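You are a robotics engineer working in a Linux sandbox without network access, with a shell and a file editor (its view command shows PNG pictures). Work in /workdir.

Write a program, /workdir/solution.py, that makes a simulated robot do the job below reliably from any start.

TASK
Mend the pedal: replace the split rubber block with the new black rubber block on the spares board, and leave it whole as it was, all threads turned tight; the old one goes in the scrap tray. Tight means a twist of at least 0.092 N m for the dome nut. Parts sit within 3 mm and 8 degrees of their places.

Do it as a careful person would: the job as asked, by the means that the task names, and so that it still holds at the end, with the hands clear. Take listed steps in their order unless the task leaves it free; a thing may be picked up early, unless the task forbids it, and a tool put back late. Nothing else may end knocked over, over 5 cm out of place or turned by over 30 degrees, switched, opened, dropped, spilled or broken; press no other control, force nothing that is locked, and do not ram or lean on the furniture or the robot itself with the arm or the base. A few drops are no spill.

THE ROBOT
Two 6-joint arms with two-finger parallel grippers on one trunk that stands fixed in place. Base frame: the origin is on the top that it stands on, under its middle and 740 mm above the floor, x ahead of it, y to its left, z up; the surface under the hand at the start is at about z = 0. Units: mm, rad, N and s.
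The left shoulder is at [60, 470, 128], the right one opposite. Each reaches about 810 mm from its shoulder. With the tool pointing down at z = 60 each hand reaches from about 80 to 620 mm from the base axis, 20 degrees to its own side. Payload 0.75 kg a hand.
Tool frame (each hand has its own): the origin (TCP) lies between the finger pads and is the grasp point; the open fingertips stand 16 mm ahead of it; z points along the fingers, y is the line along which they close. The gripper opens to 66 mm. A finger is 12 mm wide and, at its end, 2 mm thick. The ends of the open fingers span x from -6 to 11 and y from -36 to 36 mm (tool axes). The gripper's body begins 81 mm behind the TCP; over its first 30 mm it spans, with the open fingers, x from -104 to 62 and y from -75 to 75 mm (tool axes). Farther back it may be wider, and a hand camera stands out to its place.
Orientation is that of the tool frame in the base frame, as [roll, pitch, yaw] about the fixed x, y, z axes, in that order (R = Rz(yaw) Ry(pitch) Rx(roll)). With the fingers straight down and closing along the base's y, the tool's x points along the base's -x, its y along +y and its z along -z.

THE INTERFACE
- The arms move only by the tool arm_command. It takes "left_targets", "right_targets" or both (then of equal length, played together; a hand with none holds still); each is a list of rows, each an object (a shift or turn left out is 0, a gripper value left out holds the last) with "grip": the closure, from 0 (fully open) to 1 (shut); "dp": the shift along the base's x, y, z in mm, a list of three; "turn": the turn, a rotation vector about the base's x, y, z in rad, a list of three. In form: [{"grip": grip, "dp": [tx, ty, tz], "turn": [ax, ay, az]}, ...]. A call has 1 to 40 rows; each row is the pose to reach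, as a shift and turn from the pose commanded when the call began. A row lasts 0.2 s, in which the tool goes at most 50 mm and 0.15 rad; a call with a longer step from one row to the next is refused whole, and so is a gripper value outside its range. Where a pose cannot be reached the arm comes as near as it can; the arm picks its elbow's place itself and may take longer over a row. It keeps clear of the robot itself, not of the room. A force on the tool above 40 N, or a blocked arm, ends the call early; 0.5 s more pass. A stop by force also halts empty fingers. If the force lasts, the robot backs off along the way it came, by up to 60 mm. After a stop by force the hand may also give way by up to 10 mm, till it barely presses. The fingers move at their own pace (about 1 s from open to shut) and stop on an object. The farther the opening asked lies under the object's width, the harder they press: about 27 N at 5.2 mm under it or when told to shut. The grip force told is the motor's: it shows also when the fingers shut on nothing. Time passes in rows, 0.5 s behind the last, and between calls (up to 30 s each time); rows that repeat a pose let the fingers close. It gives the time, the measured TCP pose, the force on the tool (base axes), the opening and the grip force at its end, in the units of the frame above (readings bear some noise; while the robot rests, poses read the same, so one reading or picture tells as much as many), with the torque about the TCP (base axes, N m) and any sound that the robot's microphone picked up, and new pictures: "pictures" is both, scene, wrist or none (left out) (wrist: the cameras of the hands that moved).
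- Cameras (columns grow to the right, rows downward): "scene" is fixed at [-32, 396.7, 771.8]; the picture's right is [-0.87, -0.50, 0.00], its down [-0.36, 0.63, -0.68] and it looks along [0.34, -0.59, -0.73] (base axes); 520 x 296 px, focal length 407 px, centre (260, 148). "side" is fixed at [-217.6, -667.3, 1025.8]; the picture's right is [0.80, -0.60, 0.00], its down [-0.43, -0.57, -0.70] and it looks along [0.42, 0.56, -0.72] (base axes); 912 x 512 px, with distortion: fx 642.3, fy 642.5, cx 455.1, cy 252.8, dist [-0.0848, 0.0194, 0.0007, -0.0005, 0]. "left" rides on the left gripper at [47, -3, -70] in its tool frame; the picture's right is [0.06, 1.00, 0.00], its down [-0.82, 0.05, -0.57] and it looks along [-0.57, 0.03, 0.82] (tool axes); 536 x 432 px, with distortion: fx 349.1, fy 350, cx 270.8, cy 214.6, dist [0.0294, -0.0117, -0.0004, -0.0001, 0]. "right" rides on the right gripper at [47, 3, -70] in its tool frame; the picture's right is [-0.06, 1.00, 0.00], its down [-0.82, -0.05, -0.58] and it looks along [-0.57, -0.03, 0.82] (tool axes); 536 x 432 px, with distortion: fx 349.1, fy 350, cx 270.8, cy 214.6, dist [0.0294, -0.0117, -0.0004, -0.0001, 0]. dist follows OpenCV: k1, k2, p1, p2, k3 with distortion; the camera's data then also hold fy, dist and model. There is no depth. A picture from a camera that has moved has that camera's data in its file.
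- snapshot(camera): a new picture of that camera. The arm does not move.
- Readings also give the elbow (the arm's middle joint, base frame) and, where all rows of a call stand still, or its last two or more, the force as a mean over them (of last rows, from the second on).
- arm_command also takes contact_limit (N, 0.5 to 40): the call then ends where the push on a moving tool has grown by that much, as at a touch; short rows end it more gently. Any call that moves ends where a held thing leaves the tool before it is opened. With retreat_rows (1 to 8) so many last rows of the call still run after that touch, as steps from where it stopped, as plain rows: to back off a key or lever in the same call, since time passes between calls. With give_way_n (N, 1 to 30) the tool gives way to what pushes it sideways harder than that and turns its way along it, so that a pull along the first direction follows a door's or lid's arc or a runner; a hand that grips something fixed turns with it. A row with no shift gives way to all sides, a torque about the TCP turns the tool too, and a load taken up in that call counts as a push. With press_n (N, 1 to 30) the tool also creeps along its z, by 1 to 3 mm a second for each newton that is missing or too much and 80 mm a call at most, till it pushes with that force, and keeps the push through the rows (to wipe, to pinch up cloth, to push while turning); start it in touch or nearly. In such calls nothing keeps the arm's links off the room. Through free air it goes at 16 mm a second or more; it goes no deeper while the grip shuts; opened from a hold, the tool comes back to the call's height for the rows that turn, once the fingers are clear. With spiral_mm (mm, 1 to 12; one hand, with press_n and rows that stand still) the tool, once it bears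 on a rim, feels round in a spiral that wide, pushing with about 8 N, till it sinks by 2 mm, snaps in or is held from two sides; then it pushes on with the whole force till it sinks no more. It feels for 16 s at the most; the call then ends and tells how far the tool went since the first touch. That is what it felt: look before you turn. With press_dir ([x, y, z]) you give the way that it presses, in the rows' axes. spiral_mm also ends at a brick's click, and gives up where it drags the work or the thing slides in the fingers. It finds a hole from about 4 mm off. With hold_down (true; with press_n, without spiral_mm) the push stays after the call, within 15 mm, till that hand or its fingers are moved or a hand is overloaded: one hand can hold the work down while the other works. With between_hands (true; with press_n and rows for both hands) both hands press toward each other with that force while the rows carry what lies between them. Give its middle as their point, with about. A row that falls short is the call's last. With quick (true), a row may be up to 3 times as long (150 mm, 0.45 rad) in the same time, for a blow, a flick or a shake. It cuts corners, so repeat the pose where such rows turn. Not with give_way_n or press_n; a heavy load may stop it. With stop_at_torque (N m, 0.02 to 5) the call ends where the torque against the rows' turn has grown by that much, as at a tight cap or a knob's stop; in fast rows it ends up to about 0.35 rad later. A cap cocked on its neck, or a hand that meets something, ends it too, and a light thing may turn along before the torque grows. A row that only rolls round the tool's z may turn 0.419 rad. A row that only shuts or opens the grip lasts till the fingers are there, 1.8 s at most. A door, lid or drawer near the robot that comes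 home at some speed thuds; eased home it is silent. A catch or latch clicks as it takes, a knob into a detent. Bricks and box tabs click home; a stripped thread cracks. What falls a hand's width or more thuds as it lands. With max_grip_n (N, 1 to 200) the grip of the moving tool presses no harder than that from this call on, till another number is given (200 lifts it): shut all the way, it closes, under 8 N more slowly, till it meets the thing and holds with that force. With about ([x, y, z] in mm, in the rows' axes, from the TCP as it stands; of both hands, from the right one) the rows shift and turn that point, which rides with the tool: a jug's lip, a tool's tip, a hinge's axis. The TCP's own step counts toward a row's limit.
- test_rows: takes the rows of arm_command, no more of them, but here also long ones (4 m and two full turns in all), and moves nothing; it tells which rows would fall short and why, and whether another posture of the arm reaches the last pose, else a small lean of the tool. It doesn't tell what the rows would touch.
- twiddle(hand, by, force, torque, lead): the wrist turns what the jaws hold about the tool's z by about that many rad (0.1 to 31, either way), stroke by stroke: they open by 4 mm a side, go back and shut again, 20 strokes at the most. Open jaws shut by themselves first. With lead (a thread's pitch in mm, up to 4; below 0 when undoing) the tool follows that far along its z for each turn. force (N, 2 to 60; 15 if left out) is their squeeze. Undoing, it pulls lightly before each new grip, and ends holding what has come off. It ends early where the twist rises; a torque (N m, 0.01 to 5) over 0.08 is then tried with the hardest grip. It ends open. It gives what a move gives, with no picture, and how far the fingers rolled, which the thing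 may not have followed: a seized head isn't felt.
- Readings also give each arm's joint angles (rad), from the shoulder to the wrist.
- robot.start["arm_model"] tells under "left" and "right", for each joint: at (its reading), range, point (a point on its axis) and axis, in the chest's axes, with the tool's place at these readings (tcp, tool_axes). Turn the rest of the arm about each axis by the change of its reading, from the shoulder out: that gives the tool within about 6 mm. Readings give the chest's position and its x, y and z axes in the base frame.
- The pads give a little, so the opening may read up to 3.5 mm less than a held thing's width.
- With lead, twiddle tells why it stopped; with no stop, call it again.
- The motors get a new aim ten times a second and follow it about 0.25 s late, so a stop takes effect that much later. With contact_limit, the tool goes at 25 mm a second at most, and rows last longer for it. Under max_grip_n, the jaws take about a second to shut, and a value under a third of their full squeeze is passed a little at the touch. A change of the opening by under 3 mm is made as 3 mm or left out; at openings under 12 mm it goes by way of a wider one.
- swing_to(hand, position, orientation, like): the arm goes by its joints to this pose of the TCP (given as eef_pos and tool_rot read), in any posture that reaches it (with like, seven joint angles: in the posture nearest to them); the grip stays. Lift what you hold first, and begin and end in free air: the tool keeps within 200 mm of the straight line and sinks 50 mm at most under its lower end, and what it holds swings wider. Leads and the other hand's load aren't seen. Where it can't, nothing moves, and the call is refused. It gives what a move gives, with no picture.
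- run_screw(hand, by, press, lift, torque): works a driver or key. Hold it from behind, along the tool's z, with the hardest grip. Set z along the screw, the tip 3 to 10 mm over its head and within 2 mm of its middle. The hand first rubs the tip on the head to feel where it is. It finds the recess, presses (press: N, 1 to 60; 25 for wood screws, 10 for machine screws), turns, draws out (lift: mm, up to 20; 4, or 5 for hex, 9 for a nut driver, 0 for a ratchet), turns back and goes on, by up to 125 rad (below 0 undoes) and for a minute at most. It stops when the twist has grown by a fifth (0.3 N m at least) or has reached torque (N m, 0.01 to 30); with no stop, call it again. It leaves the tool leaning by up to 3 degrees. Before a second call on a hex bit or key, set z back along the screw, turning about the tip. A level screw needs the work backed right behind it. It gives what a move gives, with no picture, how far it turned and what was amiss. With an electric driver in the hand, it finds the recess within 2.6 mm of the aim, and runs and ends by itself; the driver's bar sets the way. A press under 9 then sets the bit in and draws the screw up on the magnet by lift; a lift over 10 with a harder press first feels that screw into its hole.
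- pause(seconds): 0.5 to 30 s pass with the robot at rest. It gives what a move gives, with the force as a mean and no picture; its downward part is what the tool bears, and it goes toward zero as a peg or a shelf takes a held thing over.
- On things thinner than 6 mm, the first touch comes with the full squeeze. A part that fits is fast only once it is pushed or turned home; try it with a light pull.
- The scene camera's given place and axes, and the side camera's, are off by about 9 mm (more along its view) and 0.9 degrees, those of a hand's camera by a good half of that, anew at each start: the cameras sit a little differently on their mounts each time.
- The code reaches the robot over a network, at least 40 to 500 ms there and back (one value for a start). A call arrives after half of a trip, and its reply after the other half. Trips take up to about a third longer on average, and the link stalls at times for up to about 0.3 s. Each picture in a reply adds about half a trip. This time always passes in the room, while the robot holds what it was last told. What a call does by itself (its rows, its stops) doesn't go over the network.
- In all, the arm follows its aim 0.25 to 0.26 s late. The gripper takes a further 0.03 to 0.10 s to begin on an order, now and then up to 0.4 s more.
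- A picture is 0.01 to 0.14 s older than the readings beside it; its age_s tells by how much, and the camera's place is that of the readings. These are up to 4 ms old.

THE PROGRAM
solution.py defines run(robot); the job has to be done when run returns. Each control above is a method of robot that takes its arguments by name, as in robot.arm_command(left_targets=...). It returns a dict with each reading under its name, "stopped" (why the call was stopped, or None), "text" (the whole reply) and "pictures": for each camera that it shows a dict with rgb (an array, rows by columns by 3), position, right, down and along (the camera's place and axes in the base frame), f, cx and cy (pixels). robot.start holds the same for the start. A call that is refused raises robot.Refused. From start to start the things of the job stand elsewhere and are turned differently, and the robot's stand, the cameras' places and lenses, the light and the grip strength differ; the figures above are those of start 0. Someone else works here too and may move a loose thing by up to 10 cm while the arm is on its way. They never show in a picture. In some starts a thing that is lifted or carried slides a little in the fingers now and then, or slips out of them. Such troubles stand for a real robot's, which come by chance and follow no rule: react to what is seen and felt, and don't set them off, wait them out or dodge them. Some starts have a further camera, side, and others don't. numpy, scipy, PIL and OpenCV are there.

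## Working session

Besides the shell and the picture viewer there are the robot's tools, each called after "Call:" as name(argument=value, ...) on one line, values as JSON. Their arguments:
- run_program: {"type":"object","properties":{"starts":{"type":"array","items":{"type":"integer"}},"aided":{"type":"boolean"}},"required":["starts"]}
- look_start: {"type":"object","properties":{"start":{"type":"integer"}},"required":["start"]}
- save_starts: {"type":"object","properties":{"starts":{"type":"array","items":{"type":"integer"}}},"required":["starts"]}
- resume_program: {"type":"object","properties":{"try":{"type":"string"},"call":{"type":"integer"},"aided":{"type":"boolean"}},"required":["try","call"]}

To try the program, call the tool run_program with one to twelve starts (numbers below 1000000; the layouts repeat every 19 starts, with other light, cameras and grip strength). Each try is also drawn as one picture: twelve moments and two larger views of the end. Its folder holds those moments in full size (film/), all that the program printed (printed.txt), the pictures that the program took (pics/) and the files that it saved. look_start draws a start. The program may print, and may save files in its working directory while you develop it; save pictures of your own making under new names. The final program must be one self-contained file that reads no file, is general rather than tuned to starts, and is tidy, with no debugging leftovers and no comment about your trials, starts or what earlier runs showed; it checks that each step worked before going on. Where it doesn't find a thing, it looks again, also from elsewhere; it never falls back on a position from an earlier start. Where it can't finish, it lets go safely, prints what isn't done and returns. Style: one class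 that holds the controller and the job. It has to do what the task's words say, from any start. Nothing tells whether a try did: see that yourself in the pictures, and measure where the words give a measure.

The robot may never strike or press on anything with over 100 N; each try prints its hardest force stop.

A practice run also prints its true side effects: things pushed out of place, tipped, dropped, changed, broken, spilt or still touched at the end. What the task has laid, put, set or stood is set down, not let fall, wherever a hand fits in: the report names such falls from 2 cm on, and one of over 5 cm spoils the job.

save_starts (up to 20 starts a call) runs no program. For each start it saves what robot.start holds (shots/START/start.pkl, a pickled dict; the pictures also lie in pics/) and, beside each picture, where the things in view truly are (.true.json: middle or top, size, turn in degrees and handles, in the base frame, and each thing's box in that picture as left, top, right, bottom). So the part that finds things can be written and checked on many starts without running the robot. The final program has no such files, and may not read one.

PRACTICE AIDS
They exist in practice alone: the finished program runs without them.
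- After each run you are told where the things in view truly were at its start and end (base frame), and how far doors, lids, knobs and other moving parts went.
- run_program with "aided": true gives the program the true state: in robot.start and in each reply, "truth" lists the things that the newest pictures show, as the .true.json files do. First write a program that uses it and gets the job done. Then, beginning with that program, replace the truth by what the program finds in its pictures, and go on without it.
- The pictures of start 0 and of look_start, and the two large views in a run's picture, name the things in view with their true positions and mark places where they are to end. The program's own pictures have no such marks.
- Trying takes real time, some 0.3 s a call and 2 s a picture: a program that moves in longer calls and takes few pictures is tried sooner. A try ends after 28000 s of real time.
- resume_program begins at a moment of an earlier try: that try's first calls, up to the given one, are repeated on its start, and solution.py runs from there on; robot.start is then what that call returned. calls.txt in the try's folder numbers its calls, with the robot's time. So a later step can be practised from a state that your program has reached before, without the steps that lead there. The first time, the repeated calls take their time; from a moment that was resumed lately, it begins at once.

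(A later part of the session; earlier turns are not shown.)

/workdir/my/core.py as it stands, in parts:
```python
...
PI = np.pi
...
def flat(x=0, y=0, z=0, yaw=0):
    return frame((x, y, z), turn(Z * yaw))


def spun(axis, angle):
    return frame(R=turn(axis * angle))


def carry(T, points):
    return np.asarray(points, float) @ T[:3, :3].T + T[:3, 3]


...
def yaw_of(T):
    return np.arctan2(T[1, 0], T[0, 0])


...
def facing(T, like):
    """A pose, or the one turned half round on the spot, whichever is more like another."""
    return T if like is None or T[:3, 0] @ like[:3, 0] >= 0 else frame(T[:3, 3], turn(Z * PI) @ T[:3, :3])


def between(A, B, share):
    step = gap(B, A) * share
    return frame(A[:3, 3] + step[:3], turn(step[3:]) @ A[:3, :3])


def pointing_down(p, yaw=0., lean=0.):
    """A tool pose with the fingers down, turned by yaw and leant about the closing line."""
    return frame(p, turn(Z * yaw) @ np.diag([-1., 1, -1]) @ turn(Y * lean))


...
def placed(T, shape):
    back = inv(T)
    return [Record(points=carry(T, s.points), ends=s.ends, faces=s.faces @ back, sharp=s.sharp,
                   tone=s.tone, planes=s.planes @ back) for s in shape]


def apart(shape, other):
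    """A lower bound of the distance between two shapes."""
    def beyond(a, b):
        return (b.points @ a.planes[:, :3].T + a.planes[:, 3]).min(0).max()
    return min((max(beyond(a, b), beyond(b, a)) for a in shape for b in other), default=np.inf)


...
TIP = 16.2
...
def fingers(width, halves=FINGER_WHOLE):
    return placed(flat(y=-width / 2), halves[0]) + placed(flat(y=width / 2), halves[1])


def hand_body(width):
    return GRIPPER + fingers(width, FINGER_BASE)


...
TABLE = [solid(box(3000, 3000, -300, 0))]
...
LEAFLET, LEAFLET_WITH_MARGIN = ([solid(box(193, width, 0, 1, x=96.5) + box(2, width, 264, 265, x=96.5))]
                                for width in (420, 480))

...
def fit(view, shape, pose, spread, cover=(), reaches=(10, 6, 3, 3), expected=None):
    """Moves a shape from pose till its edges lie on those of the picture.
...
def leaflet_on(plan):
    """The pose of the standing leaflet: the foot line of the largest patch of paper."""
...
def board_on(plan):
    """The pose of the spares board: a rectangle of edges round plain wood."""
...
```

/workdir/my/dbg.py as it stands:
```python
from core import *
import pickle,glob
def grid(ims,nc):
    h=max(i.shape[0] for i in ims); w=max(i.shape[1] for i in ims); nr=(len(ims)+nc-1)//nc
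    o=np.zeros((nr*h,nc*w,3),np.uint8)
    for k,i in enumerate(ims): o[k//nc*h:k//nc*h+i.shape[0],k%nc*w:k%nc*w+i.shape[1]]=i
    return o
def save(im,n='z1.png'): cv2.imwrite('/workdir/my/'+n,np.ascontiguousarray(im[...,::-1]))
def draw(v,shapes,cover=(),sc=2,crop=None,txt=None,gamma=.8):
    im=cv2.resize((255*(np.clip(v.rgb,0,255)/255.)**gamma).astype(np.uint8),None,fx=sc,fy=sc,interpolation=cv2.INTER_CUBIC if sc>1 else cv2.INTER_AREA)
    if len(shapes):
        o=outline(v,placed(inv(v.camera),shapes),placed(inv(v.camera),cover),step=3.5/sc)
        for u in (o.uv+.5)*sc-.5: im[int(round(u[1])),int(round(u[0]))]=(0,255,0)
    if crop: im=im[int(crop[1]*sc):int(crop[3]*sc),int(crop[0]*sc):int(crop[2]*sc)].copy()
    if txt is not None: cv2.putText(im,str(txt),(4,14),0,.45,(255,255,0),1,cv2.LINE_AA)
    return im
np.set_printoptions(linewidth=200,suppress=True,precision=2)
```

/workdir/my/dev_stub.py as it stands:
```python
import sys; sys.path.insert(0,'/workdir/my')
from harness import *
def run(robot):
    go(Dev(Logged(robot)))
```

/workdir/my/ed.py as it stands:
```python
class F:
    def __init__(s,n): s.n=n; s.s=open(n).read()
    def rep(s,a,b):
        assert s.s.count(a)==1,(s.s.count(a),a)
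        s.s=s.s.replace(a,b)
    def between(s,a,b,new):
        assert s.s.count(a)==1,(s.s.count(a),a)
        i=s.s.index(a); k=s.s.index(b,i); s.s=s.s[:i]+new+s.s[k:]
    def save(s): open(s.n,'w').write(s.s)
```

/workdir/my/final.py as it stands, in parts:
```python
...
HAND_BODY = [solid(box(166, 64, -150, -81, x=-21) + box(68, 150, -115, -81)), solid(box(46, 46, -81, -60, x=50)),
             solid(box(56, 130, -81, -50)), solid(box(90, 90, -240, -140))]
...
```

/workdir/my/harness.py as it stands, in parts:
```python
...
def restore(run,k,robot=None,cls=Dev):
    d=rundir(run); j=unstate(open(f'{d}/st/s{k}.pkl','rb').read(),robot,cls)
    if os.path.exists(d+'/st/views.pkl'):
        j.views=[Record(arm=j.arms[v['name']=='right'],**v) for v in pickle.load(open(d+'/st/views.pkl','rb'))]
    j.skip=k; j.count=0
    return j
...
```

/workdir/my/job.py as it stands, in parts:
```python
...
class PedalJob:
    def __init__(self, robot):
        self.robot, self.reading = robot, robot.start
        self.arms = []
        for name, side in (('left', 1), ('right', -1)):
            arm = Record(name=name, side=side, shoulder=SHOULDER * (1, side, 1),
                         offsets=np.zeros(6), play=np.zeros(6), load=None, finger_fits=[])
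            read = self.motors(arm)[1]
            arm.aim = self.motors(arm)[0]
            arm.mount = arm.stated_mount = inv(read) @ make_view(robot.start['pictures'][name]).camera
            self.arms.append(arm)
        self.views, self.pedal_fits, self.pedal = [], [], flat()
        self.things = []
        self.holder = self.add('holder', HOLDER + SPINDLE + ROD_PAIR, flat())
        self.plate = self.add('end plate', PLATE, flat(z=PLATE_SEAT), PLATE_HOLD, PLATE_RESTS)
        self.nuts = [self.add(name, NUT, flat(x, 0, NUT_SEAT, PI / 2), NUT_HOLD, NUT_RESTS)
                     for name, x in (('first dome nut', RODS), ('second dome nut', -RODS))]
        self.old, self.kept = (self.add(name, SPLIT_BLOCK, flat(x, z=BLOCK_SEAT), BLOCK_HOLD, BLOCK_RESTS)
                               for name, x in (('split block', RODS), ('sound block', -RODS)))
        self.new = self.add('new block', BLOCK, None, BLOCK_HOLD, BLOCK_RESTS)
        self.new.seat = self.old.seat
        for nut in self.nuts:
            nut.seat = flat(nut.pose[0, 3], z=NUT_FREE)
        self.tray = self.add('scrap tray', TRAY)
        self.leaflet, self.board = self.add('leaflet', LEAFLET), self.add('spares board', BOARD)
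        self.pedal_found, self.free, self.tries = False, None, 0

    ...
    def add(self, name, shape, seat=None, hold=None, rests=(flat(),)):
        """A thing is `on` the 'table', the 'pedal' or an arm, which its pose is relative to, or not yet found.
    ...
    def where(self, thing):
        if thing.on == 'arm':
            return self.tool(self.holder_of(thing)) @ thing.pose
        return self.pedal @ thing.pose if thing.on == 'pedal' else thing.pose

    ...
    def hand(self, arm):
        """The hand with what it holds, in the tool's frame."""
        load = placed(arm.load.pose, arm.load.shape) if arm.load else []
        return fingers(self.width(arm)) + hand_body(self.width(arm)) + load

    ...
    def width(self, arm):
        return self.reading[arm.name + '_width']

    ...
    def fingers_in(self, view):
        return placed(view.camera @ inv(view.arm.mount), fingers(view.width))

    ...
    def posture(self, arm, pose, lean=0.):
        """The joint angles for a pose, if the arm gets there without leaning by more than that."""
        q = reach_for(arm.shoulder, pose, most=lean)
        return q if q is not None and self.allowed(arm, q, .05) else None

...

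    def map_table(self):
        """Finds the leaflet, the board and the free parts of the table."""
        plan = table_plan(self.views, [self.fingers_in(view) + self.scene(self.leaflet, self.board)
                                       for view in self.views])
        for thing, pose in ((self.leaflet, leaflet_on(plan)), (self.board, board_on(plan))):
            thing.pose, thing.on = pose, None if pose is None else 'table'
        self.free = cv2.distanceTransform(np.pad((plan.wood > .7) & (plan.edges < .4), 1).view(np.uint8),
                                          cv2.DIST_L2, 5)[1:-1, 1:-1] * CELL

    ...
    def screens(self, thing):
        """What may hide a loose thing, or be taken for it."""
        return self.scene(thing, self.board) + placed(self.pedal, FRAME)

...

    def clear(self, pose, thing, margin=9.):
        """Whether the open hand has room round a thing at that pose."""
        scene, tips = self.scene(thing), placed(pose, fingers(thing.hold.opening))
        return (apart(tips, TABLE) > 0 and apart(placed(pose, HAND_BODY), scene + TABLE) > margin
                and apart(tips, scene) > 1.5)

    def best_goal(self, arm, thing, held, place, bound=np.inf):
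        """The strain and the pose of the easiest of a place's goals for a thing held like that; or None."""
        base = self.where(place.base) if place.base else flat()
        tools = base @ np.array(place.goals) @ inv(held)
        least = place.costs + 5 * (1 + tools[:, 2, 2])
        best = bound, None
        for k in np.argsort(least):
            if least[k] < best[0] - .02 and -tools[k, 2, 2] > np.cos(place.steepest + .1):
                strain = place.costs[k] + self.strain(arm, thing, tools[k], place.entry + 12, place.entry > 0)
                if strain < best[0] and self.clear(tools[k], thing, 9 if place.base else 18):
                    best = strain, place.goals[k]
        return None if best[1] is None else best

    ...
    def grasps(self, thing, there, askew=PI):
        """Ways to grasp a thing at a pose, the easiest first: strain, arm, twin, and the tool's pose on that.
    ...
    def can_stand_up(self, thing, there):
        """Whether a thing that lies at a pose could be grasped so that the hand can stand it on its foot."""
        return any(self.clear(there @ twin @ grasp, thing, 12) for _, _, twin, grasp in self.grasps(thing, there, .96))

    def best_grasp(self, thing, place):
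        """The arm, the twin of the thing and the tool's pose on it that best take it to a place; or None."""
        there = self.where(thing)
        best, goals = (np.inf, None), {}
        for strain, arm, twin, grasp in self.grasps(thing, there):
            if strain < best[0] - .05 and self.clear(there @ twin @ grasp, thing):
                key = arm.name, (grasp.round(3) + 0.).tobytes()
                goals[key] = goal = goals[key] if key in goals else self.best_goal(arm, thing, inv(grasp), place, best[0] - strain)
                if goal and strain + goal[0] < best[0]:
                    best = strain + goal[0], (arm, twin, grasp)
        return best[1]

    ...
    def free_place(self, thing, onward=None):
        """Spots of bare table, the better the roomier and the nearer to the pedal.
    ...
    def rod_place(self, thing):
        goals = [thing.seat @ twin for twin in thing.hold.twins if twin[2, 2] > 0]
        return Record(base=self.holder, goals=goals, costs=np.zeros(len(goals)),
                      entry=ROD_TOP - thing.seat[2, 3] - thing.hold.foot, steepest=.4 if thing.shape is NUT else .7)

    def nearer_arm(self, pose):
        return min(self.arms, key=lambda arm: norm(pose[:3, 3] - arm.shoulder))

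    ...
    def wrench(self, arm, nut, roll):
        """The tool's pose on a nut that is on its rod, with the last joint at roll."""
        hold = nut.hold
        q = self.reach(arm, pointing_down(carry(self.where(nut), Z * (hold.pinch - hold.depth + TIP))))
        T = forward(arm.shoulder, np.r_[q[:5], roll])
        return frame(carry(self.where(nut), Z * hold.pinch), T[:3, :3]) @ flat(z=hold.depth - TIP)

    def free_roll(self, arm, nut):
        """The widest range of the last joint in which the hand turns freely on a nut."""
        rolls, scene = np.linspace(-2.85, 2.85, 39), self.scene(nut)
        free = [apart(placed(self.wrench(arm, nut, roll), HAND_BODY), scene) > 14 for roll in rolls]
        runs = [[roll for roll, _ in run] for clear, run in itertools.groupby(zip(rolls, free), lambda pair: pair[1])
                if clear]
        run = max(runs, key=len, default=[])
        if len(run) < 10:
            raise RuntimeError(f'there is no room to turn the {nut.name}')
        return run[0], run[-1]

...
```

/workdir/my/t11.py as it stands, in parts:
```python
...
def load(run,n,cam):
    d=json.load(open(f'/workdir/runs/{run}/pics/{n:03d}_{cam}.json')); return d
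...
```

```bash
cd /workdir/my; cat > /tmp/e.py <<'EOF'
from ed import F
c=F('core.py')
c.rep("for width in (420, 480))","for width in (420, 460))")
c.save()
j=F('job.py')
j.rep("return fingers(self.width(arm)) + hand_body(self.width(arm)) + load","return fingers(self.width(arm)) + hand_body(self.width(arm) if load else 66) + load")
j.rep("self.add('leaflet', LEAFLET), self.add","self.add('leaflet', LEAFLET_WITH_MARGIN), self.add")
j.rep("""        for thing, pose in ((self.leaflet, leaflet_on(plan)), (self.board, board_on(plan))):
""","""        for thing, pose in ((self.leaflet, self.fit_leaflet(leaflet_on(plan))), (self.board, board_on(plan))):
""")
j.rep("""    def map_table(self):
""","""    def fit_leaflet(self, pose):
        if pose is None:
            return None
        pose = pose @ flat(-10)
        best = max((fit(view, LEAFLET, pose, (10, 25, .5, .003, .003, .06),
                        self.fingers_in(view) + self.screens(self.leaflet), (24, 12, 6, 3)) for view in self.views),
                   key=lambda f: f.score * f.length)
        return flat(*best.pose[:2, 3], 0, yaw_of(best.pose)) @ flat(-3) if best.score > .4 else pose

    def map_table(self):
""")
j.between("    def clear(self, pose, thing, margin=9.):","    def best_goal",'''    def crowding(self, pose, thing, least=6.):
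        """A cost for the open hand's lack of room round a thing at that pose; infinite if it has too little."""
        scene, tips = self.scene(thing), placed(pose, fingers(thing.hold.opening))
        if apart(tips, TABLE) < 0 or apart(tips, scene) < 1.5:
            return np.inf
        room = apart(placed(pose, hand_body(thing.hold.opening)), scene + TABLE)
        return max(0, 22 - room) / 5 if room > least else np.inf

''')
j.rep("""                if strain < best[0] and self.clear(tools[k], thing, 9 if place.base else 18):
                    best = strain, place.goals[k]
""","""                if strain < best[0]:
                    strain += self.crowding(tools[k], thing, 8 if place.base else 20)
                if strain < best[0]:
                    best = strain, place.goals[k]
""")
j.rep("""        return any(self.clear(there @ twin @ grasp, thing, 12) for _, _, twin, grasp in self.grasps(thing, there, .96))
""","""        return any(self.crowding(there @ twin @ grasp, thing, 15) < np.inf
                   for _, _, twin, grasp in self.grasps(thing, there, .96))
""")
j.between("            if strain < best[0] - .05 and self.clear(","                if goal and strain",'''            if strain < best[0] - .05:
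                strain += self.crowding(there @ twin @ grasp, thing)
            if strain < best[0] - .05:
                key = arm.name, (grasp.round(3) + 0.).tobytes()
                if key not in goals:
                    goals[key] = self.best_goal(arm, thing, inv(grasp), place, best[0] - strain)
                goal = goals[key]
''')
j.rep("""        free = [apart(placed(self.wrench(arm, nut, roll), HAND_BODY), scene) > 14 for roll in rolls]
""","""        free = [apart(placed(self.wrench(arm, nut, roll), hand_body(nut.hold.opening)), scene) > 16 for roll in rolls]
""")
j.save()
EOF
PYTHONPATH=. python /tmp/e.py; cat > t39.py <<'EOF'
from harness import *
import sys,time
for d in sorted(glob.glob('/workdir/runs/03[12]*')):
    run=d.split('/')[-1]; j=restore(run,3); j.note=lambda *a:None
    tr={}
    for f in sorted(glob.glob(d+'/st/v[0-9]*.pkl'),key=lambda f:int(f.split('/v')[-1][:-4]))[:26]:
        for u in pickle.load(open(f,'rb'))[4] or []: tr[u['name']]=u
    u=tr['pedal leaflet']; P=facing(flat(*tr['pedal holder']['centre'][:2],0,np.radians(tr['pedal holder']['yaw'])),j.pedal)
    T=j.pedal@inv(P)@flat(*u['centre'][:2],0,np.radians(u['yaw']+90))@flat(-96.5)
    j.leaflet.shape=LEAFLET_WITH_MARGIN
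    t0=time.time(); j.map_table(); e=inv(T)@j.leaflet.pose
    print(run,e[:2,3].round(),round(57*yaw_of(e),1),'pedal',(inv(T)@j.pedal)[:2,3].round(),round(time.time()-t0,1),end=' ')
    for nut in j.nuts:
        arm=j.nearer_arm(j.where(nut)); print(np.round(j.free_roll(arm,nut),2),end=' ')
    print()
EOF
python t39.py
```

```text
031_start12 [-1. 15.] -0.0 pedal [-107.  -24.] 0.9 [-2.85  2.85] [-2.85  2.85] 
031_start16 [0. 1.] 0.4 pedal [-241.   45.] 0.8 [-2.85  0.6 ] [-2.85  2.85] 
031_start17 [-1.  2.] 0.4 pedal [-110.    7.] 0.9 [-2.85  2.85] [-2.85  2.85] 
031_start19 [-1.  3.] -0.6 pedal [-111.   32.] 0.9 [-2.85  2.85] [-2.85  2.85] 
031_start2 [-1. -3.] 0.2 pedal [-106.  -13.] 0.9 [-2.85  2.85] [-2.85  2.85] 
031_start20 [ 0. 10.] -0.2 pedal [-254.  -42.] 0.8 [-2.85  2.85] [-2.85  2.85] 
031_start27 [-2. 18.] -0.0 pedal [-92. -17.] 0.9 [-2.85  2.85] [-2.85  2.85] 
031_start36 [ 1. 26.] 0.2 pedal [-110.    7.] 0.9 [-2.85  2.85] [-2.85  2.85] 
031_start44 [ 1. -1.] 0.4 pedal [-237.  -51.] 0.8 [-2.85  2.85] [-2.85  2.85] 
031_start8 [-2.  3.] -0.1 pedal [-92. -17.] 0.9 [-2.85  2.85] [-2.85  2.85] 
032_start21 [-1. 21.] 0.3 pedal [-107.  -13.] 0.9 [-2.85  2.85] [-2.85  2.85] 
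032_start22 [-0.  7.] 0.6 pedal [-108.    3.] 0.9 [-2.85  2.85] [-2.85  2.85] 
032_start24 [  1. -33.] -1.3 pedal [-88. -10.] 0.9 [-2.85  2.85] [-2.85  2.85] 
032_start25 [ 1. 14.] 0.3 pedal [-237.  -52.] 0.8 [-2.85  2.85] [-2.85  2.85] 
032_start26 [2. 2.] -0.8 pedal [-250.  104.] 0.8 [-2.85  2.85] [-2.85  2.85] 
032_start8 [-1. -0.] -0.0 pedal [-92. -17.] 0.9 [-2.85  2.85] [-2.85  2.85] 
```

```bash
cd /workdir/my; cat > t35.py <<'EOF'
from harness import *
import sys,time
for run,k in (('035_start12',8),('037_start17',8),('032_start26',9),):
    j=restore(run,k); j.note=lambda *a:None
    j.leaflet.shape=LEAFLET_WITH_MARGIN; j.map_table()
    t=j.plate if k==8 else j.nuts[1]
    print(run,t.pose[:3,3],t.pose[2,2],'leaflet',j.leaflet.pose[:2,3],yaw_of(j.leaflet.pose),'pedal',j.pedal[:2,3], 'in pedal frame',(inv(j.pedal)@t.pose)[:3,3],yaw_of(inv(j.pedal)@t.pose))
    t0=time.time(); print(j.best_grasp(t,j.rod_place(t)) is not None, j.best_grasp(t,j.free_place(t,j.rod_place(t))) is not None,time.time()-t0)
    scene=j.scene(t)+TABLE; res=[]; t0=time.time()
    for x in ((-40,0,40) if k==8 else (0,)):
        p=carry(t.pose,(x,0,3.4 if k==8 else 7))
        for yaw,lean,tilt in itertools.product(np.arange(0,2*PI,PI/6),(0,.25,-.25,.5,-.5,.7,-.7),(0,.25,-.25,.5,-.5,.75,-.75)):
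            T=pointing_down(p,yaw,lean)@spun(X,tilt)@flat(z=-TIP)
            arms=[a.name for a in j.arms if j.posture(a,T) is not None]
            if arms:
                res.append((round(apart(placed(T,hand_body(22)),scene),1),round(apart(placed(T,fingers(0)),scene[:-1]),1),x,round(yaw,2),lean,tilt,arms))
    res.sort(reverse=True); print(len(res),time.time()-t0,sum(r[0]>5 and r[1]>1 for r in res))
    for r in res[:6]: print('  ',r)
EOF
python t35.py 2>&1 | sed 's/np.float64//g'
```

```text
035_start12 [425.23  11.05   0.15] 0.9999995272739082 leaflet [443.92  60.47] -0.034692267267727235 pedal [335.73  26.  ] in pedal frame [24.33 87.42  0.49] -0.16887158546045766
False False 0.12872028350830078
1114 2.2839441299438477 0
   ((1.4), (7.8), 40, (3.14), 0.25, 0.5, ['right'])
   ((1.0), (7.0), 40, (3.14), 0.25, 0.25, ['right'])
   ((-0.6), (3.8), 40, (1.57), -0.25, 0.25, ['right'])
   ((-1.0), (-3.8), 40, (5.24), 0, -0.25, ['right'])
   ((-1.5), (-5.5), 40, (3.67), 0.25, 0, ['right'])
   ((-1.6), (3.8), 40, (4.71), 0.25, -0.25, ['right'])
037_start17 [421.43  28.82  -0.39] 0.9999973229332235 leaflet [455.22   5.28] -0.011671552362877787 pedal [346.45  12.2 ] in pedal frame [-1.84 76.78 -0.45] 0.005688942555299282
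False False 0.12832403182983398
1117 2.250138998031616 3
   ((13.0), (4.8), -40, (3.14), 0.25, -0.5, ['left'])
   ((10.1), (6.1), -40, (3.14), 0.25, -0.75, ['left'])
   ((9.2), (-12.2), -40, (2.62), 0, 0, ['left'])
   ((7.2), (-6.9), -40, (4.19), -0.5, -0.5, ['left'])
   ((6.8), (10.1), -40, (3.67), -0.25, -0.5, ['left'])
   ((6.7), (-11.8), -40, (1.05), 0.5, 0.5, ['left'])
032_start26 [153.29  71.08  41.08] -0.00023007778732623857 leaflet [437.19  85.55] 0.2705638288418522 pedal [165.61 112.28] in pedal frame [ 32.87 -27.57  42.29] -0.10451479642304942
False True 5.004387378692627
537 1.0433580875396729 30
   ((24.7), (1.3), 0, (1.05), -0.7, -0.5, ['right'])
   ((24.6), (2.6), 0, (0.52), -0.5, -0.5, ['left'])
   ((21.0), (5.8), 0, (4.19), 0.7, 0.5, ['right'])
   ((16.7), (2.6), 0, (1.05), -0.5, -0.5, ['left', 'right'])
   ((15.7), (4.2), 0, (0.0), -0.25, -0.75, ['left'])
   ((13.0), (6.0), 0, (4.19), 0.7, 0.25, ['left'])
```

```bash
cd /workdir/my; cp dev_stub.py ../solution.py
```

```text
(no output)
```

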